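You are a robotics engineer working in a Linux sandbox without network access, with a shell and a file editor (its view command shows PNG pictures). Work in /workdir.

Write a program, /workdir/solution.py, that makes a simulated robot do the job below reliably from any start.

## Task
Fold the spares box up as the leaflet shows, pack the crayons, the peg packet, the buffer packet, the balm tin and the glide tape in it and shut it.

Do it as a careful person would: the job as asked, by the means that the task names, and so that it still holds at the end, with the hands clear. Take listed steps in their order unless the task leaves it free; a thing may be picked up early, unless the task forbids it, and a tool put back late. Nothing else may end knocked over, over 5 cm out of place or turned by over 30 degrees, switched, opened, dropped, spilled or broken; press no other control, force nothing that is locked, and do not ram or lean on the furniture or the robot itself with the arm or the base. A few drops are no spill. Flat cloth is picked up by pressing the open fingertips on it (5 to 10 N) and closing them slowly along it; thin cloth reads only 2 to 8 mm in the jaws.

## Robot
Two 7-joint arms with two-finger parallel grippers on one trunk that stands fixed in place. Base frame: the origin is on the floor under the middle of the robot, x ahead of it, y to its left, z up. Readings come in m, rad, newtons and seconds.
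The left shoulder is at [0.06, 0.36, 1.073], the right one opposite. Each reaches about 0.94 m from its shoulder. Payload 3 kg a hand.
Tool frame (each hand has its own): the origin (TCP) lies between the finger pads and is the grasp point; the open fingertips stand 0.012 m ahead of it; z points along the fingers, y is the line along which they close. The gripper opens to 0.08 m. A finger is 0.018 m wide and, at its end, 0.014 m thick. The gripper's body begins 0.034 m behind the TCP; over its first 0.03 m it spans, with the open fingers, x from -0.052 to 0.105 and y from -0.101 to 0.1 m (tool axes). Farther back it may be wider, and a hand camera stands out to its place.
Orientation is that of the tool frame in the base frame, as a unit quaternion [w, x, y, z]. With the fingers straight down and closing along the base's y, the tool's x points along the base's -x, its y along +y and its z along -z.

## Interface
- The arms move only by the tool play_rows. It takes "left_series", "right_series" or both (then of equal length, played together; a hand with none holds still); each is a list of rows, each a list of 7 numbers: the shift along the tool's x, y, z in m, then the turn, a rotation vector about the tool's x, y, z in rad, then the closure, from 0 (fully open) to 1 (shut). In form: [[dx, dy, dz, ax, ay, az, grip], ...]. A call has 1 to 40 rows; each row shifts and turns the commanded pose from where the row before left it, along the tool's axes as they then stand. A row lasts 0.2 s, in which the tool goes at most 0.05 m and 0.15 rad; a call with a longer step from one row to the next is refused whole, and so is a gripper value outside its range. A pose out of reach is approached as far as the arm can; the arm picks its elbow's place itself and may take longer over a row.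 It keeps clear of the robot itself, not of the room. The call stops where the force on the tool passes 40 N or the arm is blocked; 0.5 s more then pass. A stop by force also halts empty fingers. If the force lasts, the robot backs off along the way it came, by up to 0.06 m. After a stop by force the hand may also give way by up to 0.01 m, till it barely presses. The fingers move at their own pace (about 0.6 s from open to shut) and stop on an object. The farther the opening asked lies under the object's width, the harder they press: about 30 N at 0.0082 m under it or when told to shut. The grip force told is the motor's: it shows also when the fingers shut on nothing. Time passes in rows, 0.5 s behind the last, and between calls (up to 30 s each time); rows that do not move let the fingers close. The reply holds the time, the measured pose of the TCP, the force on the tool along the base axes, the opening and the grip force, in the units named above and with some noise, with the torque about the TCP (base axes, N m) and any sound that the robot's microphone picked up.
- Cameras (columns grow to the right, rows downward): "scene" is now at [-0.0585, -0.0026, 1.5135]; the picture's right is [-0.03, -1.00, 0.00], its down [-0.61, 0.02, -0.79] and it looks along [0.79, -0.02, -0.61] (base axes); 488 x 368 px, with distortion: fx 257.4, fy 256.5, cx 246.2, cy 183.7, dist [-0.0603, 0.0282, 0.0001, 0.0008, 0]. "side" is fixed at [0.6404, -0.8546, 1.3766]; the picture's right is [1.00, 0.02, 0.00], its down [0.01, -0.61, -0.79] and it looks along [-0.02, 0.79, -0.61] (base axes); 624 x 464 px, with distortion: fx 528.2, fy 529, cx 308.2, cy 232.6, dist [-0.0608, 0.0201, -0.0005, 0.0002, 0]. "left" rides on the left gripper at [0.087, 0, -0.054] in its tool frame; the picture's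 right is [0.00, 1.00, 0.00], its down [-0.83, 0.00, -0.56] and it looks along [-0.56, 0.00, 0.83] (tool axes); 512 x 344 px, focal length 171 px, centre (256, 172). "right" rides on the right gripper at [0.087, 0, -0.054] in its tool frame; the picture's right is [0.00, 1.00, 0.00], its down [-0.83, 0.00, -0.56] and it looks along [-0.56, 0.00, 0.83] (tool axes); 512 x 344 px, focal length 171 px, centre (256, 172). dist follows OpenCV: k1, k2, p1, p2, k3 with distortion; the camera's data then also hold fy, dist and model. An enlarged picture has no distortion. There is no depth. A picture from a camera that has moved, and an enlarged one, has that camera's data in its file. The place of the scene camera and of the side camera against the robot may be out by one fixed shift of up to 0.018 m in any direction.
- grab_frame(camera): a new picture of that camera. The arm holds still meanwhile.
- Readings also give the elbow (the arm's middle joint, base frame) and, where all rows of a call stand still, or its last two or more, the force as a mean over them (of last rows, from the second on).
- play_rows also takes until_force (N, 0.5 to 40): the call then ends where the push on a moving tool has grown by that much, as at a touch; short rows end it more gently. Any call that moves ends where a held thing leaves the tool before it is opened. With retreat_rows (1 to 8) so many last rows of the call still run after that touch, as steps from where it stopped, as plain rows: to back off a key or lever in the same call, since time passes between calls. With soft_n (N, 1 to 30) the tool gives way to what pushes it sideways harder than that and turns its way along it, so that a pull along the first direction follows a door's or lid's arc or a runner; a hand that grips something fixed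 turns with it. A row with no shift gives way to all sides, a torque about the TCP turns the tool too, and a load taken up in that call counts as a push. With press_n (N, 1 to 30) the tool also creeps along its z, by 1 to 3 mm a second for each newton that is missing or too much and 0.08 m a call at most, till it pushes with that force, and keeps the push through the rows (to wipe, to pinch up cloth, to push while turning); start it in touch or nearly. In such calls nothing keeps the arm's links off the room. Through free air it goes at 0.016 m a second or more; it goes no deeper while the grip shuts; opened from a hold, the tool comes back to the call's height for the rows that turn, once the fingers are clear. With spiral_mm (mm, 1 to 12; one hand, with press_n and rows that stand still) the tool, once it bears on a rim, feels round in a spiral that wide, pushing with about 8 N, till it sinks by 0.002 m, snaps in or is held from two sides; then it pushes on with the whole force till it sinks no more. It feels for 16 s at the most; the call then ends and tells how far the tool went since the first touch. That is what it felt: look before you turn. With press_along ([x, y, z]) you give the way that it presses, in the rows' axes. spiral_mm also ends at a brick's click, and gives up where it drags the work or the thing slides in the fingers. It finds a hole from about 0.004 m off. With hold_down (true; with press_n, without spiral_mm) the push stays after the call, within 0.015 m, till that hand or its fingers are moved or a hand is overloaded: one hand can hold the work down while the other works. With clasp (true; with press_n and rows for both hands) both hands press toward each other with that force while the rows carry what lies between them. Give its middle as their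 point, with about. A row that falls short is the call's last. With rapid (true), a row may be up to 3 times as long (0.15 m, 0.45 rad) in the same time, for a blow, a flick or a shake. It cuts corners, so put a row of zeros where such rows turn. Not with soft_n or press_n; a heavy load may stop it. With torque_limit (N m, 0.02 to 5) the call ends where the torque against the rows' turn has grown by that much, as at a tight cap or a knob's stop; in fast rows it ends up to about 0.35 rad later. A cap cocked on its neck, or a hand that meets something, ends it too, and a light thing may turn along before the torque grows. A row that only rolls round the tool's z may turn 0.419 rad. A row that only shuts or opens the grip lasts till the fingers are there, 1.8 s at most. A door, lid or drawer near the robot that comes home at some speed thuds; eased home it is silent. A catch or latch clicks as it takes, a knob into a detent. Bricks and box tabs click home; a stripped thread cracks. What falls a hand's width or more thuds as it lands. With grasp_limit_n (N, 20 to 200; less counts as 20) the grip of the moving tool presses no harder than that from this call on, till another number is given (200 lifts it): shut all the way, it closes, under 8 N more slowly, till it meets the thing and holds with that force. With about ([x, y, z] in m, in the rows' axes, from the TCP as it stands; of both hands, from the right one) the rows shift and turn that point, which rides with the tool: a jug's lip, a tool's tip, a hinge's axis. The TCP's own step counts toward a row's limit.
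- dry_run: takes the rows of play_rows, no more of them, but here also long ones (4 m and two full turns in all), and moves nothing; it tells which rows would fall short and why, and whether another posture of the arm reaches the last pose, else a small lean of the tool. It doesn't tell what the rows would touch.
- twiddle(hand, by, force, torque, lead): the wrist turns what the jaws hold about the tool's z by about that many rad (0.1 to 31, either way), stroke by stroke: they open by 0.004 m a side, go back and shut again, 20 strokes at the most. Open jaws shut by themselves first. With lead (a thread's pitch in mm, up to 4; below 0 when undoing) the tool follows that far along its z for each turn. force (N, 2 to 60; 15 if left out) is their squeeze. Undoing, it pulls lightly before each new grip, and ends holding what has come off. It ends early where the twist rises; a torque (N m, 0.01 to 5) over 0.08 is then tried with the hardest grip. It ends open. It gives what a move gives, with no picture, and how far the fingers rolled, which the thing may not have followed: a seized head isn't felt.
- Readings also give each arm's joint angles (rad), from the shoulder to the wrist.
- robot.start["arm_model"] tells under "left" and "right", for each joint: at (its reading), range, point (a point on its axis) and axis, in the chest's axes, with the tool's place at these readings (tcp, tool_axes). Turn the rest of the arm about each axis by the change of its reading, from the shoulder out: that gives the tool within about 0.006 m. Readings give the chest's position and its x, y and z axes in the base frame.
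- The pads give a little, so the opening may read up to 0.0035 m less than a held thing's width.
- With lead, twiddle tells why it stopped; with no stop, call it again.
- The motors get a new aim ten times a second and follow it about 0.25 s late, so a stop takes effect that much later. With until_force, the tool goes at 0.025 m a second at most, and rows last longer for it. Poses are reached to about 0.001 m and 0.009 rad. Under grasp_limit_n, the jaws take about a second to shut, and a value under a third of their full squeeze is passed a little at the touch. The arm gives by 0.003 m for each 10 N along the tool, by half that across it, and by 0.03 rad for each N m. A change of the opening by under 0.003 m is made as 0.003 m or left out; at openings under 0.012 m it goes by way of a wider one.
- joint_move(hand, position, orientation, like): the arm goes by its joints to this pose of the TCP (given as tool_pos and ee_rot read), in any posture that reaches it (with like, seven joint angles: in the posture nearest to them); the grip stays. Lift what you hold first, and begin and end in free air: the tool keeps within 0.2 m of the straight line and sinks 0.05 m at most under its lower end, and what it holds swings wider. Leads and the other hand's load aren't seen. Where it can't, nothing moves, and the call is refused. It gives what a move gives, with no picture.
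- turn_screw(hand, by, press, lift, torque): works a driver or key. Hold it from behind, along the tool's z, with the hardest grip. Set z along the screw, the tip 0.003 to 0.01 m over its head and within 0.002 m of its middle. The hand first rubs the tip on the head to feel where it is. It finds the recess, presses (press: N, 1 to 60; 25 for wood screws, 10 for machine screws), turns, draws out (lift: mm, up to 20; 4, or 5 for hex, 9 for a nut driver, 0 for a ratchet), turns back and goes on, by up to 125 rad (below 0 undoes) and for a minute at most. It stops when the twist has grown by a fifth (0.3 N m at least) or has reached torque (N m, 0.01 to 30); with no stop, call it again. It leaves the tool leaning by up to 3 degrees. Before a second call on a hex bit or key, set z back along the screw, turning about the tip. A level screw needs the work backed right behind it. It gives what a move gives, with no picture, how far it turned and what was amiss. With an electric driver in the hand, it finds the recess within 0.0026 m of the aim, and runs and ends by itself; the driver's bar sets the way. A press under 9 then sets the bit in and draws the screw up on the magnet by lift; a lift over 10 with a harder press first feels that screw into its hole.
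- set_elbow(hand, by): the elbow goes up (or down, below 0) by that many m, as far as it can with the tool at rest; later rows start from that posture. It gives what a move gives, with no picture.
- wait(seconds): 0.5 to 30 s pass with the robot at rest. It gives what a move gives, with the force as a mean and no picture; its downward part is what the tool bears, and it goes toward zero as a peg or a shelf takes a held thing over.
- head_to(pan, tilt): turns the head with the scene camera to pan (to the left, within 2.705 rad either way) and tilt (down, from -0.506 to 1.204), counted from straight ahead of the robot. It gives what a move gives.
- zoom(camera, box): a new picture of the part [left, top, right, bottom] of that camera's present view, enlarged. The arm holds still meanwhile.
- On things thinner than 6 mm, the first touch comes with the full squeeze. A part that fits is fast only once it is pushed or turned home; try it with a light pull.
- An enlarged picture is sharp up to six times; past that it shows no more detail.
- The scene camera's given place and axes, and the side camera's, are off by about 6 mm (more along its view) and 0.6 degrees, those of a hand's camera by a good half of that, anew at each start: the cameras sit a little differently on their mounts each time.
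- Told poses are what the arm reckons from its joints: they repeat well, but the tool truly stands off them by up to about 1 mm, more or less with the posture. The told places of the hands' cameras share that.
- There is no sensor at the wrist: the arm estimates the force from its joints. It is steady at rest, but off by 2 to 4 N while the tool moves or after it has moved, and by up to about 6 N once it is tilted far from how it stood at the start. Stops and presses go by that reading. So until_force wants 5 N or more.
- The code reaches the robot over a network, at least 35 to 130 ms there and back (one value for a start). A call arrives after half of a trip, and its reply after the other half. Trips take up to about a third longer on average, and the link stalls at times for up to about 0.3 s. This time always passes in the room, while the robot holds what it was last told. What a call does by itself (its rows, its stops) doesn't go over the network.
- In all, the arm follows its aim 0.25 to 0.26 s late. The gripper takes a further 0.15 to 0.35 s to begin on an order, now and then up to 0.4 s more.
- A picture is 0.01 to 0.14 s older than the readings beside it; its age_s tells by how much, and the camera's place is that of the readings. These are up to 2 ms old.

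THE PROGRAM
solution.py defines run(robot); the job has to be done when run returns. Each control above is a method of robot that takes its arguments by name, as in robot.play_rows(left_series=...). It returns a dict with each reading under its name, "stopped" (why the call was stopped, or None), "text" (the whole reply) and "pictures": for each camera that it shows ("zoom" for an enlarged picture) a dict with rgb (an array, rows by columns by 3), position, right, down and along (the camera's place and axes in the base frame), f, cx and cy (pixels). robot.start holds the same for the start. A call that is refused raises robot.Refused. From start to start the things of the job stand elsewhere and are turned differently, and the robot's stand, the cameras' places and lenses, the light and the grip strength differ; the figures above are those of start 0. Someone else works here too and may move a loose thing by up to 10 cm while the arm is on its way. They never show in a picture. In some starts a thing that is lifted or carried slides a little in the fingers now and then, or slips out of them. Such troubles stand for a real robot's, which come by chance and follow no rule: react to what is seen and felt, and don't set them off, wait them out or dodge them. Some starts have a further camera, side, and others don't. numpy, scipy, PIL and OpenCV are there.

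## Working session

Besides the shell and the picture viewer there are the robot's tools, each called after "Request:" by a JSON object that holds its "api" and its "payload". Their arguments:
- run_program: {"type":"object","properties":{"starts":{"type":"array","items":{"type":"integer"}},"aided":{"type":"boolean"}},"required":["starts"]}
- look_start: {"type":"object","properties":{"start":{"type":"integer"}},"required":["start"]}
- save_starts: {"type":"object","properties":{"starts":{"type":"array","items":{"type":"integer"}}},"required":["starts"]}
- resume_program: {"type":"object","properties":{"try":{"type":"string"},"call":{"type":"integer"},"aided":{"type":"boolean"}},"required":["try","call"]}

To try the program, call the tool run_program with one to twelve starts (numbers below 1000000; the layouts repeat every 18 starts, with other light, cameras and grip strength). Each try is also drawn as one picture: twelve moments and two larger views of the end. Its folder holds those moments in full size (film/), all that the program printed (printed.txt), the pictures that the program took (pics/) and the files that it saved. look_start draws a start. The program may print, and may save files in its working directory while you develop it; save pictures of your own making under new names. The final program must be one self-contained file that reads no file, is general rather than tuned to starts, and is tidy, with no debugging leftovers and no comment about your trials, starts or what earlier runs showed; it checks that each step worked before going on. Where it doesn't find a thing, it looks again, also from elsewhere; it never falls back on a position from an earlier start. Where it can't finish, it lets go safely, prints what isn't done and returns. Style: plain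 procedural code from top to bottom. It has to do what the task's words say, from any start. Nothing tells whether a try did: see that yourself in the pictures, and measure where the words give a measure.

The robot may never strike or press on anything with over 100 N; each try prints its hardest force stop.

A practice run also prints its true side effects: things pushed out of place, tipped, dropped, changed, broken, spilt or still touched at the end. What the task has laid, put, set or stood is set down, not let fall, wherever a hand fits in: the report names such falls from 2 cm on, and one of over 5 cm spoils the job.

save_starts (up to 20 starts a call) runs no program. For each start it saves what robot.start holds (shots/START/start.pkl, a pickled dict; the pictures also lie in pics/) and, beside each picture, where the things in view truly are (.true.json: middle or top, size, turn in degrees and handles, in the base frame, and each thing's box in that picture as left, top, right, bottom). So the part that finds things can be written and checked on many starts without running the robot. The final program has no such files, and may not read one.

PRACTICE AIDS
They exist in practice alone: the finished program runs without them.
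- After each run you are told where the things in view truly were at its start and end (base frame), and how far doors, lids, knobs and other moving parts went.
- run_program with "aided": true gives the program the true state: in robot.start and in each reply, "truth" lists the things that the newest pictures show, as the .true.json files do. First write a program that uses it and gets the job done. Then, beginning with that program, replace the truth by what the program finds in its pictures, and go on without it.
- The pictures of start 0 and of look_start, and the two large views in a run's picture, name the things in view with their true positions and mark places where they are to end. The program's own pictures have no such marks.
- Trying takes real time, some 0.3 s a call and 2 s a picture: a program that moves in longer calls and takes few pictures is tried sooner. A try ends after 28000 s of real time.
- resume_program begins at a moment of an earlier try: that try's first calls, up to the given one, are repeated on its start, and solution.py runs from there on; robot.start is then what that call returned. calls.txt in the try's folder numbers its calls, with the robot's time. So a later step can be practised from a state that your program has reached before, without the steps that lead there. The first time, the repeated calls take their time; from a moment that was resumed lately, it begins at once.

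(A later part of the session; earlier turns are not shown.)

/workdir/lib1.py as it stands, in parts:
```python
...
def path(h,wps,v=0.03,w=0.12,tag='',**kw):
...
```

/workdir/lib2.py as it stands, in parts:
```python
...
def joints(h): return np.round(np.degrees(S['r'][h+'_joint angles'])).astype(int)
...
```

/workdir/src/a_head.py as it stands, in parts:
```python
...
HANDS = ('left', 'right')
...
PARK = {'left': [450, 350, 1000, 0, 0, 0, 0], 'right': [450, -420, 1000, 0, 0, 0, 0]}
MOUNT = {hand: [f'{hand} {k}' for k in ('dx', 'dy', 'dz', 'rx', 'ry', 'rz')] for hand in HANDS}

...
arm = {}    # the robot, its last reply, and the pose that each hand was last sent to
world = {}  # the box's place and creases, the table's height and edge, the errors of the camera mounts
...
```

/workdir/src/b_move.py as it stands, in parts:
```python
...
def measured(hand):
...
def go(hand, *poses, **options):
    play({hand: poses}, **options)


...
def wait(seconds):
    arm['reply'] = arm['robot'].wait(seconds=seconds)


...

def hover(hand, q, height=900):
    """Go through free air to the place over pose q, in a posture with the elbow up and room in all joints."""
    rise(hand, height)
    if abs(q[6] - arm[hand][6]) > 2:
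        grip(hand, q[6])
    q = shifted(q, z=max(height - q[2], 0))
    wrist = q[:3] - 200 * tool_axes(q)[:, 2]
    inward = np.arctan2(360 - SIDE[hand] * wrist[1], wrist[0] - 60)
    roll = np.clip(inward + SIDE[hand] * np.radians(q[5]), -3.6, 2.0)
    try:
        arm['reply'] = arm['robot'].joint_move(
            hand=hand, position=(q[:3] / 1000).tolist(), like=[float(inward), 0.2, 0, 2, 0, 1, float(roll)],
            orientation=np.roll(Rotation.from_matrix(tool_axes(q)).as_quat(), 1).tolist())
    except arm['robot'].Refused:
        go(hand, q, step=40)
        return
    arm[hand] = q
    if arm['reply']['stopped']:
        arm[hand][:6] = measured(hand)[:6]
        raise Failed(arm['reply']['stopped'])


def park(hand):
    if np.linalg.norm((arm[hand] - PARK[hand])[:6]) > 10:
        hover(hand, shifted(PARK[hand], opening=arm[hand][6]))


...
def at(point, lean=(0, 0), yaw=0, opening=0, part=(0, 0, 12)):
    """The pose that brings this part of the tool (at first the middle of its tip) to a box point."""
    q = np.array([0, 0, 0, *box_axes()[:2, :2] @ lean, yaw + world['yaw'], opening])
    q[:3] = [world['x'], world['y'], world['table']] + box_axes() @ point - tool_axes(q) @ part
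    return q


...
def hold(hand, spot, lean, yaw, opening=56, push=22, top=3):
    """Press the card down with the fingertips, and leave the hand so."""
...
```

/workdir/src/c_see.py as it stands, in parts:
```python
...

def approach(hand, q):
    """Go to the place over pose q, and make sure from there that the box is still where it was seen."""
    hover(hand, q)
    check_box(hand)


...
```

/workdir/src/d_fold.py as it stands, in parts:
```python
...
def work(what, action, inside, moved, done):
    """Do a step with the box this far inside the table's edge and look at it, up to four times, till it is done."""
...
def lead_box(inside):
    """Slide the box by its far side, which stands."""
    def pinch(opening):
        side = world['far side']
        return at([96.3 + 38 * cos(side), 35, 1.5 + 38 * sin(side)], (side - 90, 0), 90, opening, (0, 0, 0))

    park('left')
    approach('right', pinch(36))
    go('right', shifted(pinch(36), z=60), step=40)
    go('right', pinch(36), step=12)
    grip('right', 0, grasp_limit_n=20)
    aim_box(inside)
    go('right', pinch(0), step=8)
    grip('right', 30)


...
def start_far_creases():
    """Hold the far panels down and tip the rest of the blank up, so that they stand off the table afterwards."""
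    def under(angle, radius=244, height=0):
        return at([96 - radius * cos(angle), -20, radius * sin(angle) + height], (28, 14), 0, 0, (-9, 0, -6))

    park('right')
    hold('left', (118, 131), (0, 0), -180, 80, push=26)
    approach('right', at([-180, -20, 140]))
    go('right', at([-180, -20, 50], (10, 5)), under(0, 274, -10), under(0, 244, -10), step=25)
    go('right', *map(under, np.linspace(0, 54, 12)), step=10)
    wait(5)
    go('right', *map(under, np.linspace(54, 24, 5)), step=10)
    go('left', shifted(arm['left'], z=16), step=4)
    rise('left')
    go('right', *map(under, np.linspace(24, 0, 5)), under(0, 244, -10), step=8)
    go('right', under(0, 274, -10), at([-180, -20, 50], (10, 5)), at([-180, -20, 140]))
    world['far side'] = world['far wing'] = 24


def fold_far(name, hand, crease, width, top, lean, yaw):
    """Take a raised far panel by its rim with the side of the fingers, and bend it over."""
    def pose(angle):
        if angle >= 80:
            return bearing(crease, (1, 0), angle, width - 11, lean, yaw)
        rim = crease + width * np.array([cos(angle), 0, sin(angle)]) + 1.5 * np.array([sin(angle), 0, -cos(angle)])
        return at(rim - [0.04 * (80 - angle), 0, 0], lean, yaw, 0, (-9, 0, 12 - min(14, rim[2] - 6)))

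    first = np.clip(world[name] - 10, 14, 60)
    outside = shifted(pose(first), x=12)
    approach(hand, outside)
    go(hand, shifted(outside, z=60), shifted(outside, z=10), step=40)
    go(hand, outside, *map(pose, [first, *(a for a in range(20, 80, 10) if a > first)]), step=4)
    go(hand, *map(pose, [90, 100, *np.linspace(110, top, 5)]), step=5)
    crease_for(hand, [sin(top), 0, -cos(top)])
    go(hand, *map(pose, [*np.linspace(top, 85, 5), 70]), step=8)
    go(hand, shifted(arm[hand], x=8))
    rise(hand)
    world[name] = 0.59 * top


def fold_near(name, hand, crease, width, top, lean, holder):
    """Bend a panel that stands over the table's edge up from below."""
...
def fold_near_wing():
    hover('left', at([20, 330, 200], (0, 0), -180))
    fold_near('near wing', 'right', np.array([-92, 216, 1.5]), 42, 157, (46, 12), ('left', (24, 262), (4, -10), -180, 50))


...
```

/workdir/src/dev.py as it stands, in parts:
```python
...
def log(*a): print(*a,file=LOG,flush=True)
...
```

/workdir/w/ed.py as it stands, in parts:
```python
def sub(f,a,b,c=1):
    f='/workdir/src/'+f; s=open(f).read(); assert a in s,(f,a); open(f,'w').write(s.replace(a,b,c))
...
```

```bash
cd /workdir; cat w/ed.py; python3 - <<'EOF'
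import sys; sys.path.insert(0,'w')
from ed import *
sub('b_move','''def hover(hand, q, height=900):
    """Go through free air to the place over pose q, in a posture with the elbow up and room in all joints."""''','''def hover(hand, q, height=900, posture=None):
    """Go through free air to the place over pose q, with the elbow up and room in all joints."""''')
sub('b_move','''    try:
        arm['reply'] = arm['robot'].joint_move(
            hand=hand, position=(q[:3] / 1000).tolist(), like=[float(inward), 0.2, 0, 2, 0, 1, float(roll)],
''','''    try:
        arm['reply'] = arm['robot'].joint_move(
            hand=hand, position=(q[:3] / 1000).tolist(), like=posture or [float(inward), 0.2, 0, 2, 0, 1, float(roll)],
''')
sub('c_see','''def approach(hand, q):''','''def approach(hand, q, posture=None):''')
sub('c_see','''    hover(hand, q)
    check_box''','''    hover(hand, q, posture=posture)
    check_box''')
sub('a_head','''MOUNT = {''','''ELBOW_AHEAD = [0.35, 0, 0.26, 2.7, -2.35, 0.5, -3.3]  # joint angles (rad) for reaching under the table's edge
MOUNT = {''')
sub('d_fold','''    approach(hand, outside)
    go(hand, outside, step=40)
    hold(*holder)''','''    approach(hand, outside, ELBOW_AHEAD)
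    go(hand, outside, step=40)
    hold(*holder)''')
sub('d_fold','''    park('right')
    fold_near('near side', 'left', np.array([-96, 30, 1.5]), 51.5, 152, (48, -10), ('right', (28, -30), (6, 0), 180, 70, 23))''','''    park('left')
    fold_near('near side', 'right', np.array([-96, -30, 1.5]), 51.5, 152, (48, 9), ('left', (28, 30), (6, 0), -180, 70, 23))''')
sub('d_fold','''    hover('left', at([20, 330, 200], (0, 0), -180))
    fold_near('near wing', 'right', np.array([-92, 216, 1.5]), 42, 157, (46, 12), ('left', (24, 262), (4, -10), -180, 50))''','''    park('right')
    fold_near('near wing', 'left', np.array([-92, 256, 1.5]), 42, 157, (47, -9), ('right', (26, 214), (5, 5), 180, 50))''')
EOF
./R 070_start17 'near side' half <<'EOF'
work('folding the near side', fold_near_side, 80, ['near side'], lambda: world['near side'] > 78)
EOF
```

```text
def sub(f,a,b,c=1):
    f='/workdir/src/'+f; s=open(f).read(); assert a in s,(f,a); open(f,'w').write(s.replace(a,b,c))
def between(f,a,b,new):
    f='/workdir/src/'+f; s=open(f).read(); i=s.index(a); j=s.index(b,i) if b else len(s); open(f,'w').write(s[:i]+new+s[j:])
070_start17 141Traceback (most recent call last):
  File "<stdin>", line 3, in <module>
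  File "/workdir/w/ed.py", line 2, in sub
    f='/workdir/src/'+f; s=open(f).read(); assert a in s,(f,a); open(f,'w').write(s.replace(a,b,c))
                           ~~~~^^^
FileNotFoundError: [Errno 2] No such file or directory: '/workdir/src/b_move'
```

```bash
cd /workdir; cat > w/ed.py <<'EOF'
def path(f): return '/workdir/src/'+f+('' if f.endswith('.py') else '.py')
def sub(f,a,b,c=1):
    f=path(f); s=open(f).read(); assert a in s,(f,a); open(f,'w').write(s.replace(a,b,c))
def between(f,a,b,new):
    f=path(f); s=open(f).read(); i=s.index(a); j=s.index(b,i) if b else len(s); open(f,'w').write(s[:i]+new+s[j:])
EOF
cp -r src w/src_070; python3 - <<'EOF'
import sys; sys.path.insert(0,'w')
from ed import *
sub('b_move','''def hover(hand, q, height=900):
    """Go through free air to the place over pose q, in a posture with the elbow up and room in all joints."""''','''def hover(hand, q, height=900, posture=None):
    """Go through free air to the place over pose q, with the elbow up and room in all joints."""''')
sub('b_move','''    try:
        arm['reply'] = arm['robot'].joint_move(
            hand=hand, position=(q[:3] / 1000).tolist(), like=[float(inward), 0.2, 0, 2, 0, 1, float(roll)],
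''','''    try:
        arm['reply'] = arm['robot'].joint_move(
            hand=hand, position=(q[:3] / 1000).tolist(), like=posture or [float(inward), 0.2, 0, 2, 0, 1, float(roll)],
''')
sub('c_see','''def approach(hand, q):''','''def approach(hand, q, posture=None):''')
sub('c_see','''    hover(hand, q)
    check_box''','''    hover(hand, q, posture=posture)
    check_box''')
sub('a_head','''MOUNT = {''','''ELBOW_AHEAD = [0.35, 0, 0.26, 2.7, -2.35, 0.5, -3.3]  # joint angles (rad) for reaching under the table's edge
MOUNT = {''')
sub('d_fold','''    approach(hand, outside)
    go(hand, outside, step=40)
    hold(*holder)''','''    approach(hand, outside, ELBOW_AHEAD)
    go(hand, outside, step=40)
    hold(*holder)''')
sub('d_fold','''    park('right')
    fold_near('near side', 'left', np.array([-96, 30, 1.5]), 51.5, 152, (48, -10), ('right', (28, -30), (6, 0), 180, 70, 23))''','''    park('left')
    fold_near('near side', 'right', np.array([-96, -30, 1.5]), 51.5, 152, (48, 9), ('left', (28, 30), (6, 0), -180, 70, 23))''')
sub('d_fold','''    hover('left', at([20, 330, 200], (0, 0), -180))
    fold_near('near wing', 'right', np.array([-92, 216, 1.5]), 42, 157, (46, 12), ('left', (24, 262), (4, -10), -180, 50))''','''    park('right')
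    fold_near('near wing', 'left', np.array([-92, 256, 1.5]), 42, 157, (47, -9), ('right', (26, 214), (5, 5), 180, 50))''')
EOF
./R 070_start17 'near side' half <<'EOF'
work('folding the near side', fold_near_side, 80, ['near side'], lambda: world['near side'] > 78)
EOF
```

```text
070_start17 141
```

Request:
{"api": "resume_program", "payload": {"try": "070_start17", "call": 141, "aided": true}}

```text
start 17: the program ran to its end; ended at 308 s after 29 calls; force stops 0; side effects: none; picture: runs/071_start17/film.png
truly, at the start (base frame, m): spares box middle [0.724, -0.138, 0.741], turned 12.0 degrees; crayons middle [0.616, 0.316, 0.749], turned 8.0 degrees; spares box inside top [0.723, -0.137, 0.743], turned 12.0 degrees; peg packet middle [0.777, 0.308, 0.75], turned -76.0 degrees; buffer packet middle [0.607, -0.398, 0.749], turned -118.0 degrees; balm tin middle [0.735, -0.375, 0.75], turned -75.0 degrees; glide tape middle [0.926, -0.282, 0.749], turned -57.0 degrees; spares box left front ear middle [0.628, -0.274, 0.741], turned to -0.0 degrees (shut 90.0, open 0.0); spares box left side middle [0.604, -0.164, 0.741], turned to 0.0 degrees (shut 90.0, open 0.0); spares box left lid wing middle [0.567, 0.056, 0.741], turned to 0.0 degrees (shut 90.0, open 0.0); spares box lid flap middle [0.656, 0.176, 0.741], turned to 0.0 degrees (shut 90.0, open 0.0); spares box left back ear middle [0.581, -0.055, 0.741], turned to 0.0 degrees (shut 90.0, open 0.0); spares box lid middle [0.677, 0.076, 0.741], turned to 0.0 degrees (shut 90.0, open 0.0); spares box front wall middle [0.747, -0.248, 0.741], turned to -0.0 degrees (shut 90.0, open 0.0); spares box wall top middle [0.753, -0.276, 0.741], turned to -0.0 degrees (shut 90.0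, open 0.0); spares box inner wall middle [0.759, -0.304, 0.741], turned to -0.0 degrees (shut 90.0, open 0.0)
truly, at the end (base frame, m): spares box middle [0.604, -0.118, 0.742], turned 2.0 degrees; crayons middle [0.616, 0.316, 0.749], turned 8.0 degrees; spares box inside top [0.604, -0.116, 0.743], turned 2.0 degrees; peg packet middle [0.777, 0.308, 0.75], turned -76.0 degrees; buffer packet middle [0.607, -0.398, 0.749], turned -118.0 degrees; balm tin middle [0.735, -0.375, 0.75], turned -75.0 degrees; glide tape middle [0.926, -0.282, 0.749], turned -57.0 degrees; spares box right front ear middle [0.712, -0.226, 0.767], turned to -14.9 degrees (shut 90.0, open 0.0); spares box right lid wing middle [0.707, 0.108, 0.749], turned to 20.9 degrees (shut 90.0, open 0.0); spares box wall top middle [0.608, -0.259, 0.742], turned to -0.0 degrees (shut 90.0, open 0.0); spares box inner wall middle [0.609, -0.287, 0.742], turned to -0.0 degrees (shut 90.0, open 0.0); spares box front wall middle [0.607, -0.23, 0.742], turned to 0.1 degrees (shut 90.0, open 0.0); spares box lid middle [0.597, 0.102, 0.742], turned to -0.0 degrees (shut 90.0, open 0.0); spares box right back ear middle [0.706, -0.004, 0.767], turned to -17.7 degrees (shut 90.0, open 0.0); spares box lid flap middle [0.594, 0.204, 0.742], turned to 0.0 degrees (shut 90.0, open 0.0); spares box right side middle [0.701, -0.114, 0.767], turned to 88.2 degrees (shut 90.0, open 0.0)
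truly, parts that move: spares box left front ear turns from 90 (shut) to 0 (open) degrees: -0 at the start, -36 to -0 on the way, -17 at the end; spares box left side turns from 90 (shut) to 0 (open) degrees: 0 at the start, 0 to 148.6 on the way, 88 at the end; spares box left lid wing turns from 90 (shut) to 0 (open) degrees: 0 at the start, 0 to 0 on the way, 0 at the end; spares box lid flap turns from 90 (shut) to 0 (open) degrees: 0 at the start, 0 to 0 on the way, 0 at the end; spares box left back ear turns from 90 (shut) to 0 (open) degrees: 0 at the start, -35.9 to 0 on the way, -17 at the end; spares box lid turns from 90 (shut) to 0 (open) degrees: 0 at the start, -0.1 to 1.8 on the way, -0 at the end; spares box front wall turns from 90 (shut) to 0 (open) degrees: -0 at the start, -0 to 0.3 on the way, 0.1 at the end; spares box wall top turns from 90 (shut) to 0 (open) degrees: -0 at the start, -0 to -0 on the way, -0 at the end
```

```bash
cd /workdir; ./N $(ls runs | tail -1) 0 999 180
```

```text
STEP folding the near side #141
.#142 park>hover L z248.1 w80.0 q[-32 -26 34 153 18 51 -13] F [-0 -1 1] [1 1 -2] eFf-15 sF88 eFb-18
.#143 hover>grip R z208.1 w0.0 q[10 22 -1 103 2 67 8] F [0 -1 1] [1 1 -2] 
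.#144 approach>hover R z148.3 w0.0 q[19 -7 11 158 -144 23 -190] F [0 -2 -0] [-0 2 0] 
CHECK right fold_near 405 436
.#146 fold_near_side>fold_near R z-28.9 w0.0 q[19 30 13 151 -156 51 -177] F [-1 -2 1] [-0 3 -2] 
.#147 hover>grip L z248.0 w69.9 q[-32 -26 34 153 18 51 -13] F [-1 -2 1] [1 3 -3] 
.#148 approach>hover L z148.4 w69.9 q[38 39 1 88 -6 48 -136] F [0 -1 1] [0 4 -1] 
CHECK left hold 284 308
.#150 fold_near>hold L z16.5 w69.9 q[37 53 2 85 -8 38 -134] F [0 0 3] [0 4 -1] 
.#151 fold_near>hold L z6.2 w69.9 q[39 54 0 85 -6 37 -135] F [-0 0 1] [0 4 -0] 
.#152 fold_near>hold L z3.7 w69.7 q[39 54 0 85 -7 37 -135] F [-2 1 12] [0 4 -0] 
.#153 fold_near>hold L z3.6 w69.7 q[39 54 0 85 -7 36 -135] F [-1 1 18] [0 4 -0] 
.#154 fold_near>hold L z3.6 w69.7 q[39 54 0 85 -7 36 -135] F [-0 2 21] [0 4 -0] 
.#155 fold_near_side>fold_near R z27.4 w0.0 q[17 27 8 134 -157 31 -184] F [5 -0 19] [-13 1 2] sN140 eNf-8 eNb-8
.#156 fold_near>crease_for R z25.2 w0.0 q[17 28 8 134 -157 32 -184] F [5 0 19] [-14 1 7] sN144 eNf-20 eNb-20
.#157 fold_near>crease_for R z24.3 w0.0 q[15 28 9 134 -157 32 -185] F [6 1 19] [-14 1 8] sN146 eNf-26 eNb-26
.#158 fold_near>crease_for R z23.9 w0.0 q[15 28 9 134 -157 32 -185] F [6 0 19] [-14 1 7] eNf-28 eNb-28
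.#159 crease_for>wait F [6 0 19] [-12 1 5] sN149 eNf-36 eNb-36
.#160 fold_near_side>fold_near R z24.8 w0.0 q[17 22 11 146 -156 39 -181] F [5 0 20] [-0 4 -0] sN88 eNf-17 eNb-17
.#161 fold_near>rise L z147.7 w69.9 q[38 39 1 89 -6 48 -136] F [1 -1 0] [-0 3 -1] 
.#162 fold_near_side>fold_near L z197.9 w69.9 q[32 25 1 103 -5 47 -143] F [0 -4 -0] [0 4 -2] 
.#163 fold_near_side>fold_near R z24.9 w0.0 q[18 21 11 149 -155 41 -181] F [1 -3 0] [-1 4 -1] 
.#164 fold_near>rise R z148.4 w0.0 q[18 -2 10 152 -145 21 -191] F [1 -3 -0] [0 3 -2] wF21
.#165 hover>grip R z148.3 w79.8 q[18 -2 10 152 -145 22 -191] F [0 -3 -0] [-0 3 -1] 
.#167 hover>grip L z198.0 w80.0 q[32 25 1 103 -5 47 -143] F [2 -2 0] [0 1 -1] 
SEE #170 True 646/649 2s [603.3 -118.7 1.7] err[-0.4 -1.2 -0.1] sN=88 sF=88 eNf=-17 eFf=-15(-3) eNb=-17 eFb=-18 wF=21 in=83
```

```bash
cd /workdir; sed -i "s/152, (48, 9), /152, (48, 6), /; s/157, (47, -9), /157, (47, -7), /" src/d_fold.py; n=$(grep "STEP shutting" runs/070_start0/log.txt | sed -E 's/.*#([0-9]+) STATE.*/\1/'); ./N 070_start0 $n 999 170
```

```text
SEE #544 True 669/731 1s [565 -120.1 0.3] err[1.6 -0.1 0 ] sN=90 sF=91 eNf=90 eFf=90 eNb=85(+3) eFb=87 h1=90(+4) h2=81 h3=98 fl=84 wN=94 wF=93 in=42
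THING crayons [524 -64 0] [4.9 -3.6 1.1]
THING peg packet [604 -65 -179] [1.3 -3 1.1]
THING buffer packet [564 -144 -90] [1.1 -2.6 -1.2]
THING balm tin [508 -134 -85] [1.3 -2.1 78.1]
THING glide tape [619 -135 -66] [5.1 -3.2 71.2]
STEP shutting the lid #544
.#545 hover>grip R z207.9 w59.9 q[7 16 3 112 1 63 9] F [-0 0 -0] [-0 -0 -1] 
.#546 approach>hover R z148.5 w59.9 q[-25 15 32 133 51 42 -125] F [-0 0 0] [-2 -1 1] 
CHECK right shut_lid 299 326
.#548 shut_box>shut_lid R z66.6 w59.9 q[-24 28 31 131 53 33 -133] F [-1 -1 1] [-1 -2 0] 
.#549 shut_box>shut_lid R z46.6 w59.9 q[-23 31 31 129 53 31 -134] F [-0 -1 1] [-3 -2 8] 
.#550 hover>grip L z208.3 w0.1 q[20 22 2 103 4 66 20] F [-0 -0 -0] [-3 -2 8] 
!#551 approach>hover L z208.2 w0.1 q[20 22 2 103 4 66 20] F [-0 -0 -1] [-3 -3 1] stopped (right hand): F at 40 N (the readings are from after the stop)
PRINT Broke off while shutting the lid: stopped (right hand): F at 40 N (the readings are from after the stop)
.#552 back_off>grip R z46.6 w73.9 q[-23 31 31 129 53 31 -134] F [-0 -1 -0] [-2 -2 1] 
.#553 shut_box>back_off R z88.6 w73.9 q[-27 24 30 132 50 38 -132] F [-0 -0 0] [-1 -1 -0] 
.#554 shut_box>back_off R z177.9 w73.9 q[-30 10 29 132 47 51 -127] F [-1 -0 -0] [-2 -2 1] 
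.#555 hover>grip R z177.8 w79.9 q[-30 10 29 132 47 51 -127] F [-1 -0 -0] [-2 -2 1] 
.#557 hover>grip L z208.2 w80.0 q[20 22 2 103 4 66 20] F [1 -0 -1] [-2 -1 -0] 
SEE #560 True 666/731 5s [564.9 -119.1 0.2] err[1.3 0.2 -0 ] sN=90 sF=91 eNf=90 eFf=90 eNb=85(+3) eFb=87 h1=90(+4) h2=81 h3=98 h4=0(-3) h5=-0(+4) fl=84 wN=94 wF=93 in=42
.#561 hover>grip R z208.2 w61.8 q[6 16 4 112 1 64 9] F [0 0 -0] [-2 -1 -0] 
.#562 approach>hover R z147.8 w58.8 q[-26 16 34 133 51 42 -126] F [0 0 -0] [-1 -3 3] 
CHECK right shut_lid 301 324
.#564 shut_box>shut_lid R z65.7 w58.8 q[-24 28 32 131 52 33 -132] F [0 -0 -1] [-1 -2 3] 
.#565 shut_box>shut_lid R z46.7 w58.7 q[-24 32 32 129 52 31 -134] F [0 -0 -1] [-3 -2 10] 
.#566 hover>grip L z208.5 w0.1 q[20 22 2 103 4 66 20] F [0 -0 1] [-2 -2 10] 
.#567 approach>hover L z148.0 w0.1 q[10 -1 3 152 89 34 -157] F [-2 -0 0] [-2 -3 10] 
CHECK left shut_lid 297 365
.#569 shut_box>shut_lid L z-22.6 w0.1 q[12 31 -1 139 113 39 -188] F [-3 -1 0] [-2 -3 9] 
.#570 shut_box>shut_lid L z-22.7 w0.1 q[15 31 1 138 118 36 -188] F [-3 3 0] [-2 -3 8] 
.#571 shut_box>shut_lid L z111.0 w0.1 q[19 11 7 143 106 27 -164] F [-2 -0 -1] [-1 -2 11] h517
.#572 shut_box>shut_lid L z117.5 w0.2 q[33 32 7 109 62 28 -105] F [-2 -1 1] [0 -3 8] h545
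.#573 shut_box>shut_lid L z91.8 w0.0 q[40 36 1 107 50 27 -92] F [0 -1 1] [0 -3 8] h560 h490
.#574 shut_box>shut_lid R z66.2 w58.8 q[-26 28 32 131 51 34 -133] F [0 -0 1] [-1 -1 2] 
.#575 shut_box>shut_lid L z76.1 w0.1 q[45 38 -4 105 43 28 -84] F [-1 -2 4] [-1 -1 2] h573
.#576 shut_box>shut_lid R z65.7 w58.8 q[-23 29 33 130 52 31 -131] F [-1 0 2] [-0 -4 0] fl102
.#577 shut_box>shut_lid L z69.8 w0.1 q[45 39 -4 105 43 28 -84] R z61.5 w58.8 q[-23 30 33 130 52 31 -132] F [-1 -0 1] [-1 -3 1] h579
.#578 shut_box>shut_lid R z141.2 w58.8 q[-30 16 31 133 48 45 -128] F [-0 -1 1] [-1 -2 2] fl95 eNb90 eFb90
.#579 shut_box>shut_lid L z54.3 w0.1 q[44 41 -3 104 43 26 -85] F [-2 1 8] [-1 -2 2] h593 fl87
.#580 shut_lid>wait F [-2 1 8] [-1 -2 2] 
.#581 shut_box>shut_lid L z64.7 w0.1 q[44 39 -3 104 43 27 -84] F [-0 0 -1] [-1 -2 2] h589 h487 fl90
.#582 shut_lid>rise L z148.3 w0.1 q[48 30 -8 107 38 34 -78] F [-1 -2 -1] [1 -3 1] 
.#583 hover>grip R z141.0 w79.8 q[-30 16 31 133 48 45 -128] F [-1 -1 -1] [-1 -2 1] 
.#585 hover>grip L z147.9 w80.0 q[48 30 -8 106 38 34 -78] F [-2 -1 -1] [-1 0 -2] 
SEE #588 True 685/733 5s [568.4 -117.9 -1.1] err[2.2 0.4 -0.1] sN=90 sF=91 eNf=90 eFf=90 eNb=89 eFb=90 h1=90(+4) h2=81 h3=98 h4=87(+3) h5=89 fl=90 wN=94 wF=93 in=46
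STEP pushing the box back #588
.#589 park>hover L z247.7 w80.0 q[-32 -26 34 153 18 51 -12] F [0 0 -0] [0 -1 -1] 
.#590 approach>hover R z148.1 w79.8 q[30 2 2 146 -1 32 34] F [-0 -0 1] [-1 -2 -1] 
CHECK right push_back 507 526
.#592 shut_box>push_back R z22.2 w79.8 q[33 22 0 144 0 14 34] F [0 -1 0] [-2 -2 0] 
.#593 shut_box>push_back R z22.1 w79.9 q[27 30 0 128 0 22 28] F [1 -1 1] [-2 -2 2] 
.#594 shut_box>push_back R z21.9 w79.8 q[28 29 0 131 0 21 29] F [1 -1 0] [-0 0 -2] 
SEE #599 True 717/764 0s [650.4 -119.5 -1 ] err[2 0.3 0 ] sN=90 sF=91 eNf=90 eFf=90 eNb=89 eFb=90 h1=90(+4) h2=81 h3=98 h4=87 h5=89 fl=90 wN=94 wF=93 in=128
END {'crayons': (array([611., -63., 752]), 0), 'peg packet': (array([690., -66., 753]), 0), 'buffer packet': (array([648., -144., 752]), 0), 'balm tin': (array([592., -13
```

```bash
cd /workdir; for s in 0 3 10 17; do echo == $s; grep -E "THING.*None|PRINT|^!" runs/070_start$s/log.txt | sed -e 's/  */ /g' -e 's/q\[[^]]*\]//g' -e 's/the force on the tool passed its limit/F/' -e 's/; the commanded pose.*//' | grep -v -E "seat_tabs|set_down.*(F|touch)" | cut -c1-170; done
```

```text
== 0
!#334 fold_far>crease_for L z16.7 w0.0  F [0. 3. 3.] [ 3. -2. 24.] wF156 the left forearm leant on something, up to 9 N
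!#335 fold_far>crease_for L z16.7 w0.0  F [0. 3. 3.] [ 3. -1. 24.] the left forearm leant on something, up to 6 N
!#336 fold_far>crease_for L z16.7 w0.0  F [0. 3. 3.] [ 3. -1. 25.] the left forearm leant on something, up to 6 N
!#337 crease_for>wait F [0. 2. 2.] [ 2. -1. 24.] the left forearm leant on something, up to 6 N
!#338 fold_far_wing>fold_far L z25.5 w0.0  F [ 0. 0. -1.] [ 1. -1. 22.] wF93 the left forearm leant on something, up to 6 N
!#551 approach>hover L z208.2 w0.1  F [-0. -0. -1.] [-3. -3. 1.] stopped (right hand): F at 40 N (the readings are from after the stop)
PRINT Broke off while shutting the lid: stopped (right hand): F at 40 N (the readings are from after the stop)
== 3
!#324 hover>grip L z248.1 w16.3  F [-1. 1. 1.] [0. 1. 2.] stopped in row 1 (right hand): F at 158 N (the readings are from after the stop)
PRINT Broke off while folding the far wing: stopped in row 1 (right hand): F at 158 N (the readings are from after the stop)
PRINT Broke off while packing the crayons: the crayons is not in the jaws
!#494 pack>put L z70.7 w19.9  F [-1. -0. 0.] [-1. 1. -0.] stopped in row 5 (left hand): the held thing left the tool
PRINT Broke off while packing the crayons: stopped in row 5 (left hand): the held thing left the tool
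!#547 put>take L z35.7 w32.9  F [-1. -0. -1.] [-0. 0. -0.] stopped in row 3 (left hand): the held thing left the tool
PRINT Broke off while packing the peg packet: stopped in row 3 (left hand): the held thing left the tool
THING buffer packet [ 599. -388. -117.] None
!#641 pack>put R z71.5 w46.3  F [ 1. 0. -1.] [0. 1. 0.] stopped in row 10 (right hand): the held thing left the tool
PRINT Broke off while packing the glide tape: stopped in row 10 (right hand): the held thing left the tool
== 10
!#335 fold_far>crease_for L z16.5 w0.3  F [1. 4. 6.] [ 1. -0. 22.] wF156 the left forearm leant on something, up to 8 N
!#408 fold_flap L z22.3 w0.0  F [0. 5. 2.] [-3. 1. 23.] fl140 the left forearm leant on something, up to 11 N
!#542 pack>put R z71.0 w45.0  F [-1. 1. 1.] [-1. 2. 1.] stopped in row 3 (right hand): the held thing left the tool
PRINT Broke off while packing the glide tape: stopped in row 3 (right hand): the held thing left the tool
== 17
!#148 approach>hover R z247.9 w70.4  F [ 2. 3. -1.] [ 0. 1. -1.] stopped (left hand): the arm was blocked (arm near the robot's body)
PRINT Broke off while folding the near side: stopped (left hand): the arm was blocked (arm near the robot's body)
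!#371 crease_for>wait F [ 1. -2. 4.] [-1. 0. 4.] wF153 stopped (right hand): F at 174 N (the readings are from after the stop)
!#456 fold_flap L z22.7 w0.0  F [0. 0. 4.] [-0. 1. 22.] fl138 the left forearm leant on something, up to 16 N
```

```bash
cd /workdir; ./N 070_start17 337 381 175 | grep -v -E "hover>grip|CHECK"; ./N 070_start17 448 460 200
```

```text
SEE #337 True 650/702 2s [574.2 -120.8 0.2] err[0.3 -1.3 0.1] sN=91 sF=91 eNf=90 eFf=90 eNb=86(-3) eFb=86 h1=90(+4) h2=80 h3=99 wF=21 in=54
STEP folding the back ears #337
STEP folding the far wing #337
.#338 park>hover L z247.4 w80.0 q[-32 -26 34 153 18 51 -13] F [1 -2 1] [1 1 -1] 
.#340 approach>hover R z147.7 w36.1 q[24 32 1 99 -1 49 -65] F [1 -2 1] [2 0 -2] 
.#342 slide>lead_box R z87.8 w36.1 q[23 38 1 99 -1 43 -65] F [1 -2 1] [3 2 0] 
.#343 slide>lead_box R z27.7 w36.1 q[23 45 1 97 -1 38 -65] F [1 -2 1] [2 1 0] 
.#344 lead_box>grip R z27.7 w3.0 q[23 45 1 98 -2 38 -65] F [1 -2 0] [2 1 0] 
.#345 slide>lead_box R z27.8 w3.0 q[23 47 1 92 -2 40 -65] F [1 -2 0] [1 2 -0] 
.#346 lead_box>grip R z27.7 w29.9 q[23 47 1 92 -2 40 -65] F [1 -2 0] [1 2 -0] 
SEE #352 True 628/677 0s [594.3 -120.2 0.2] err[0.3 -1.2 0.1] sN=91 sF=91 eNf=90 eFf=90 eNb=86(-4) eFb=86(-3) h1=90(+3) h2=80 h3=99 wF=21 in=74
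.#353 park>hover L z248.0 w80.0 q[-32 -26 34 153 18 51 -13] F [0 -0 1] [1 -0 -1] 
.#355 approach>hover R z147.9 w69.9 q[39 30 3 105 -21 35 58] F [0 -1 1] [2 1 -1] 
.#357 fold_far_wing>hold R z16.8 w69.9 q[41 45 0 102 -24 24 63] F [0 -1 1] [0 2 0] 
.#358 fold_far_wing>hold R z8.1 w69.9 q[42 47 -1 101 -24 23 63] F [0 -1 1] [1 1 -1] 
.#359 fold_far_wing>hold R z5.0 w69.7 q[42 47 -1 101 -25 23 63] F [0 -1 1] [-3 -3 12] 
.#360 fold_far_wing>hold R z5.0 w69.7 q[42 47 -1 101 -25 22 63] F [0 -1 1] [1 1 17] 
.#361 fold_far_wing>hold R z4.9 w69.7 q[42 47 -1 101 -25 22 63] F [0 -1 1] [0 0 19] 
.#363 approach>hover L z148.4 w0.0 q[1 45 18 79 4 62 -167] F [0 0 1] [0 1 19] 
.#365 fold_far_wing>fold_far L z14.5 w0.0 q[3 58 16 76 4 52 -170] F [-1 0 1] [1 1 18] 
.#366 fold_far_wing>fold_far L z28.7 w0.0 q[1 51 17 88 4 46 -170] F [7 2 3] [-0 -0 19] wF68
.#367 fold_far_wing>fold_far L z19.4 w0.0 q[6 46 13 98 11 41 -173] F [2 4 6] [-0 0 19] wF150
.#368 fold_far>crease_for L z16.9 w0.0 q[8 46 11 99 13 40 -174] F [-2 4 6] [2 0 20] wF156
.#369 fold_far>crease_for L z16.6 w0.0 q[8 46 11 99 13 40 -174] F [-0 4 6] [-0 0 19] 
.#370 fold_far>crease_for L z16.6 w0.0 q[8 46 11 99 13 40 -174] F [-1 4 6] [0 0 19] 
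!#371 crease_for>wait F [1 -2 4] [-1 0 4] wF153 stopped (right hand): F at 174 N (the readings are from after the stop)
.#372 fold_far_wing>fold_far L z28.7 w0.0 q[7 50 11 88 11 47 -173] F [-0 -1 0] [-0 1 2] wF87
.#373 fold_far_wing>fold_far L z29.5 w0.0 q[7 51 11 85 11 48 -173] F [-2 -0 1] [-1 0 4] 
.#374 fold_far>rise L z150.9 w0.0 q[7 39 11 87 12 58 -171] F [-2 0 2] [0 -0 3] 
SEE #381 True 635/686 2s [584.8 -119.6 -2.2] err[0.2 -0.8 0.2] sN=91 sF=91 eNf=90 eFf=90 eNb=86(-3) eFb=86 h1=90(+3) h2=80 h3=99 wF=87 in=65
STEP folding the near wing #381
.#448 fold_flap>hold R z4.5 w55.7 q[41 45 -2 104 21 27 -69] F [0 -0 1] [0 -0 13] 
.#449 fold_flap>hold R z4.4 w55.7 q[41 45 -2 104 21 26 -69] F [0 -0 1] [1 1 18] 
.#450 fold_flap>hold R z4.3 w55.7 q[41 45 -2 104 21 26 -69] F [0 -0 1] [0 2 21] 
.#451 hover>grip L z248.6 w0.0 q[-32 -26 34 153 18 51 -13] F [-1 -0 1] [0 2 21] 
.#452 approach>hover L z148.5 w0.0 q[3 1 10 147 32 32 -105] F [-0 -0 2] [-0 2 22] 
CHECK left fold_flap 168 353
.#454 fold_flap L z12.1 w0.0 q[0 25 16 142 47 14 -122] F [-1 0 1] [-1 2 23] 
.#455 fold_flap L z5.7 w0.0 q[1 27 17 141 46 12 -120] F [-3 4 -2] [0 2 21] fl31
!#456 fold_flap L z22.7 w0.0 q[-11 28 31 142 14 8 -88] F [0 0 4] [-0 1 22] fl138 the left forearm leant on something, up to 16 N
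.#457 fold_flap>crease_for L z22.2 w0.0 q[-11 29 31 142 14 8 -88] F [1 0 4] [0 1 21] 
.#458 fold_flap>crease_for L z22.2 w0.0 q[-11 29 31 142 14 8 -88] F [1 0 4] [0 1 21] 
.#459 fold_flap>crease_for L z21.6 w0.0 q[-11 29 31 142 14 8 -88] F [0 0 4] [0 1 21] fl140
.#460 crease_for>wait F [0 0 4] [0 1 21] 
```

```bash
cd /workdir; grep -h -o -E "^!#[0-9]+ [a-z_>]+ .*(leant|rammed|bump)[^;]*" runs/0[4-7]*/log.txt | sed -E 's/^!#[0-9]+ ([a-z_>]+) .* (the (left|right) [a-z ]+ leant on [a-z ]+), up to ([0-9]+) N.*/\1 \2 \4/' | sort | uniq -c | sort -k2 | head -50; cat runs/070_start17/printed.txt | tail -5; ls runs/070_start17 | head -20
```

```text
      1 crease_for>wait the left forearm leant on something 6
      1 fold_far>crease_for the left forearm leant on something 12
      1 fold_far>crease_for the left forearm leant on something 14
      2 fold_far>crease_for the left forearm leant on something 6
      1 fold_far>crease_for the left forearm leant on something 8
      2 fold_far>crease_for the left forearm leant on something 9
      1 fold_far_wing>fold_far the left forearm leant on something 10
      1 fold_far_wing>fold_far the left forearm leant on something 6
      1 fold_flap the left forearm leant on something 11
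      1 fold_flap the left forearm leant on something 16
Broke off while folding the near side: stopped (left hand): the arm was blocked (arm near the robot's body); the commanded pose is now the measured one
calls.txt
film
film.png
log.txt
pics
printed.txt
solution.py
thing30_473.pkl
thing31_477.pkl
thing32_490.pkl
thing33_493.pkl
thing34_497.pkl
thing35_510.pkl
thing36_513.pkl
thing37_517.pkl
thing38_530.pkl
thing39_533.pkl
thing40_537.pkl
thing41_550.pkl
thing42_553.pkl
```

```bash
cd /workdir; grep -E "^ *(323|324|370|371)\b" runs/070_start17/calls.txt | cut -c1-200; grep -E "^ *(323|324)\b" runs/070_start3/calls.txt | cut -c1-200;  grep -E "^ *(550|551)\b" runs/070_start0/calls.txt | cut -c1-200; ./R 070_start17 'far wing' half <<'EOF'
import PIL.Image as I
def st(tag):
    b=D['T']['spares box'][1]; log(tag,arm['reply']['time_s'],np.array(b['centre'])*1000,b['yaw'],measured('right'),measured('left'))
arm.update({h:measured(h) for h in HANDS}); D['n']=370
r=arm['robot'].zoom(camera='scene',box=[120,60,360,240]); I.fromarray(np.uint8(r['pictures']['zoom']['rgb'])).save('z0.png'); st('a')
for k in range(10):
    wait(1); arm['robot'].grab_frame(camera='right'); st(k)
EOF
```

```text
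323 615.9 s play_rows
324 617.5 s play_rows
370 689.9 s play_rows
371 690.8 s wait
323 629.6 s play_rows
324 632.4 s play_rows
550 1016.8 s play_rows
551 1017.5 s joint_move
070_start17 337
```

Request:
{"api": "resume_program", "payload": {"try": "070_start17", "call": 370, "aided": true}}

```text
start 17: the program ran to its end; ended at 717 s after 21 calls; force stops 1, the hardest at 111 N; side effects: spares box lid is still touched; spares box right dust is still touched; picture: runs/072_start17/film.png
truly, at the start (base frame, m): spares box middle [0.724, -0.138, 0.741], turned 12.0 degrees; crayons middle [0.616, 0.316, 0.749], turned 8.0 degrees; spares box inside top [0.723, -0.137, 0.743], turned 12.0 degrees; peg packet middle [0.777, 0.308, 0.75], turned -76.0 degrees; buffer packet middle [0.607, -0.398, 0.749], turned -118.0 degrees; balm tin middle [0.735, -0.375, 0.75], turned -75.0 degrees; glide tape middle [0.926, -0.282, 0.749], turned -57.0 degrees; spares box left front ear middle [0.628, -0.274, 0.741], turned to -0.0 degrees (shut 90.0, open 0.0); spares box left side middle [0.604, -0.164, 0.741], turned to 0.0 degrees (shut 90.0, open 0.0); spares box left lid wing middle [0.567, 0.056, 0.741], turned to 0.0 degrees (shut 90.0, open 0.0); spares box lid flap middle [0.656, 0.176, 0.741], turned to 0.0 degrees (shut 90.0, open 0.0); spares box left back ear middle [0.581, -0.055, 0.741], turned to 0.0 degrees (shut 90.0, open 0.0); spares box lid middle [0.677, 0.076, 0.741], turned to 0.0 degrees (shut 90.0, open 0.0); spares box front wall middle [0.747, -0.248, 0.741], turned to -0.0 degrees (shut 90.0, open 0.0); spares box wall top middle [0.753, -0.276, 0.741], turned to -0.0 degrees (shut 90.0, open 0.0); spares box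 inner wall middle [0.759, -0.304, 0.741], turned to -0.0 degrees (shut 90.0, open 0.0)
truly, at the end (base frame, m): spares box middle [0.578, -0.12, 0.742], turned -3.0 degrees; crayons middle [0.616, 0.316, 0.749], turned 8.0 degrees; spares box inside top [0.578, -0.118, 0.743], turned -3.0 degrees; peg packet middle [0.777, 0.308, 0.75], turned -76.0 degrees; buffer packet middle [0.607, -0.398, 0.749], turned -118.0 degrees; balm tin middle [0.735, -0.375, 0.75], turned -75.0 degrees; glide tape middle [0.926, -0.282, 0.749], turned -57.0 degrees; spares box lid middle [0.59, 0.099, 0.741], turned to 0.3 degrees (shut 90.0, open 0.0); spares box right lid wing middle [0.665, 0.098, 0.75], turned to 153.0 degrees (shut 90.0, open 0.0); spares box back wall middle [0.584, -0.007, 0.742], turned to -0.3 degrees (shut 90.0, open 0.0); spares box left lid wing middle [0.479, 0.109, 0.742], turned to 0.0 degrees (shut 90.0, open 0.0); spares box lid flap middle [0.596, 0.202, 0.742], turned to 0.3 degrees (shut 90.0, open 0.0); spares box left back ear middle [0.515, -0.03, 0.767], turned to 85.7 degrees (shut 90.0, open 0.0); spares box right back ear middle [0.651, -0.039, 0.767], turned to 86.5 degrees (shut 90.0, open 0.0); spares box left side middle [0.481, -0.114, 0.767], turned to 89.7 degrees (shut 90.0, open 0.0); spares box right side middle [0.674, -0.125, 0.767], turned to 89.7 degrees (shut 90.0, open 0.0)
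truly, parts that move: spares box left front ear turns from 90 (shut) to 0 (open) degrees: -0 at the start, -38 to 146.7 on the way, 89.6 at the end; spares box left side turns from 90 (shut) to 0 (open) degrees: 0 at the start, 0 to 149.1 on the way, 89.7 at the end; spares box left lid wing turns from 90 (shut) to 0 (open) degrees: 0 at the start, 0 to 0 on the way, 0 at the end; spares box lid flap turns from 90 (shut) to 0 (open) degrees: 0 at the start, 0 to 0.3 on the way, 0.3 at the end; spares box left back ear turns from 90 (shut) to 0 (open) degrees: 0 at the start, -37.9 to 144.9 on the way, 85.7 at the end; spares box lid turns from 90 (shut) to 0 (open) degrees: 0 at the start, 0 to 0.3 on the way, 0.3 at the end; spares box front wall turns from 90 (shut) to 0 (open) degrees: -0 at the start, -0.1 to 90.5 on the way, 89.6 at the end; spares box wall top turns from 90 (shut) to 0 (open) degrees: -0 at the start, -0.2 to 98.4 on the way, 77.5 at the end
```

```bash
cd /workdir; ./N $(ls runs | tail -1) 0 999 180
```

```text
a 700.0 [594 -119 742] 0.0 [575 87.7 757 15.5 0.1 0.2 69.5] [668.1 126 768.4 -7.7 -15 -179.7 0 ]
!#372 wait F [-1 -1 3] [2 2 1] wF153 eNb86 eFb87 sN90 sF90 stopped (right hand): F at 111 N (the readings are from after the stop)
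0 702.1 [578 -120 742] -3.0 [575.3 88.4 758.5 15.4 -0.1 0.1 69.5] [668.6 125.1 769.9 -7.8 -15.2 -179.8 0 ]
.#374 wait F [-1 -1 4] [0 0 0] 
1 703.7 [578 -120 742] -3.0 [575.2 88.2 757.3 15.5 0 0.2 69.5] [668.6 125.2 770 -7.8 -15.2 -179.8 0 ]
.#376 wait F [-1 -1 4] [0 0 0] 
2 705.3 [578 -120 742] -3.0 [575.2 88.2 757.3 15.4 0 0.2 69.5] [668.6 125.2 770 -7.8 -15.2 -179.8 0 ]
.#378 wait F [-1 -1 4] [0 0 0] 
3 706.9 [578 -120 742] -3.0 [575.2 88.2 757.3 15.4 0 0.2 69.5] [668.6 125.2 770 -7.8 -15.2 -179.8 0 ]
.#380 wait F [-1 -1 3] [0 0 0] 
4 708.5 [578 -120 742] -3.0 [575.2 88.2 757.3 15.4 0 0.2 69.5] [668.6 125.3 770 -7.8 -15.2 -179.8 0 ]
.#382 wait F [-1 -1 3] [0 0 0] 
5 710.1 [578 -120 742] -3.0 [575.2 88.2 757.3 15.4 0 0.2 69.5] [668.6 125.3 770 -7.8 -15.2 -179.8 0 ]
.#384 wait F [-1 -1 4] [0 0 0] 
6 711.7 [578 -120 742] -3.0 [575.2 88.2 757.3 15.4 0 0.2 69.5] [668.6 125.3 770 -7.8 -15.2 -179.8 0 ]
.#386 wait F [-1 -1 4] [0 1 0] 
7 713.3 [578 -120 742] -3.0 [575.2 88.2 757.3 15.4 0 0.2 69.5] [668.6 125.3 770 -7.8 -15.2 -179.8 0 ]
.#388 wait F [-1 -1 4] [0 0 0] 
8 714.9 [578 -120 742] -3.0 [575.2 88.2 757.3 15.4 0 0.2 69.5] [668.6 125.3 770 -7.8 -15.2 -179.8 0 ]
.#390 wait F [-1 -1 4] [0 0 0] 
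9 716.5 [578 -120 742] -3.0 [575.2 88.2 757.3 15.4 0 0.2 69.5] [668.6 125.3 770 -7.8 -15.2 -179.8 0 ]
```

```bash
cd /workdir; ./R 070_start17 'far wing' half <<'EOF'
def st(tag):
    r=arm['robot'].grab_frame(camera='right')
    b=D['T']['spares box'][1]; log(tag,r['time_s'],np.array(b['centre'])*1000,b['yaw'],np.array(r['right_ft_force']),np.array(r['left_ft_force']),r['text'][-150:].replace('\n',' ') if tag==0 else '')
arm.update({h:measured(h) for h in HANDS}); D['n']=370
log(robot_start_time())
for k in range(4):
    st(k); time.sleep(1)
arm['reply']=arm['robot'].play_rows(left_series=[[0,0,0,0,0,0,1]]*3); st('rows')
wait(1); st('wait')
EOF
echo "def robot_start_time(): return arm['reply']['time_s']" >> solution.py; grep -n -B3 -A3 "F at 1[0-9][0-9]" runs/06[345]_start3/log.txt | sed -e 's/ STATE.*//' -e 's/  */ /g' -e 's/q\[[^]]*\]//g' | cut -c1-150;  grep -h -E "limit at [0-9]+ N" runs/0[4-7]*/log.txt | grep -E "at (4[0-9]|[5-9][0-9]|1[0-9][0-9]|[2-9][0-9][0-9]) N" | sed -e 's/  */ /g' -e 's/q\[[^]]*\]//g' -e 's/the force on the tool passed its limit/F/' -e 's/(the read.*//' | grep -v -E "seat_tabs|nudge" | cut -c1-170 | tail -20
```

```text
070_start17 337
PRINT Broke off while folding the flap: stopped in row 5 (left hand): F at 40 N 
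!#359 fold_flap L z-15.9 w0.0  F [-3. 2. -1.] [-1. -2. 2.] stopped in row 7 (left hand): F at 56 N 
PRINT Broke off while folding the flap: stopped in row 7 (left hand): F at 56 N 
!#380 roll_front_wall R z54.6 w34.6  F [-1. -0. 4.] [-2. -5. 4.] h357 h263 eFb76 stopped in row 7 (right hand): F at 44 N 
PRINT Broke off while rolling the front wall in: stopped in row 7 (right hand): F at 44 N 
!#404 roll_front_wall R z53.3 w34.2  F [-1. -0. 0.] [-1. -1. 6.] h360 h263 stopped in row 8 (right hand): F at 45 N 
PRINT Broke off while rolling the front wall in: stopped in row 8 (right hand): F at 45 N 
!#288 roll_front_wall R z9.9 w9.2  F [-1. -0. 2.] [1. 0. 2.] stopped in row 1 (right hand): F at 41 N 
!#376 roll_front_wall R z54.6 w33.6  F [-0. 1. 2.] [-0. -0. 3.] h358 h262 eFf89 eNf88 stopped in row 7 (right hand): F at 46 N 
PRINT Broke off while rolling the front wall in: stopped in row 7 (right hand): F at 46 N 
!#400 roll_front_wall R z53.7 w33.8  F [-0. 1. 3.] [1. 3. 4.] h360 h262 eNf90 stopped in row 7 (right hand): F at 43 N 
PRINT Broke off while rolling the front wall in: stopped in row 7 (right hand): F at 43 N 
!#314 fold_far>rise L z148.5 w0.0  F [-0. 0. 1.] [-0. 1. 4.] stopped in row 4 (right hand): F at 162 N 
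PRINT Broke off while folding the far wing: stopped in row 4 (right hand): F at 162 N 
!#551 approach>hover L z208.2 w0.1  F [-0. -0. -1.] [-3. -3. 1.] stopped (right hand): F at 40 N 
PRINT Broke off while shutting the lid: stopped (right hand): F at 40 N 
!#371 crease_for>wait F [ 1. -2. 4.] [-1. 0. 4.] wF153 stopped (right hand): F at 174 N 
!#324 hover>grip L z248.1 w16.3  F [-1. 1. 1.] [0. 1. 2.] stopped in row 1 (right hand): F at 158 N 
PRINT Broke off while folding the far wing: stopped in row 1 (right hand): F at 158 N 
!#372 wait F [-1. -1. 3.] [2. 2. 1.] wF153 eNb86 eFb87 sN90 sF90 stopped (right hand): F at 111 N 
```

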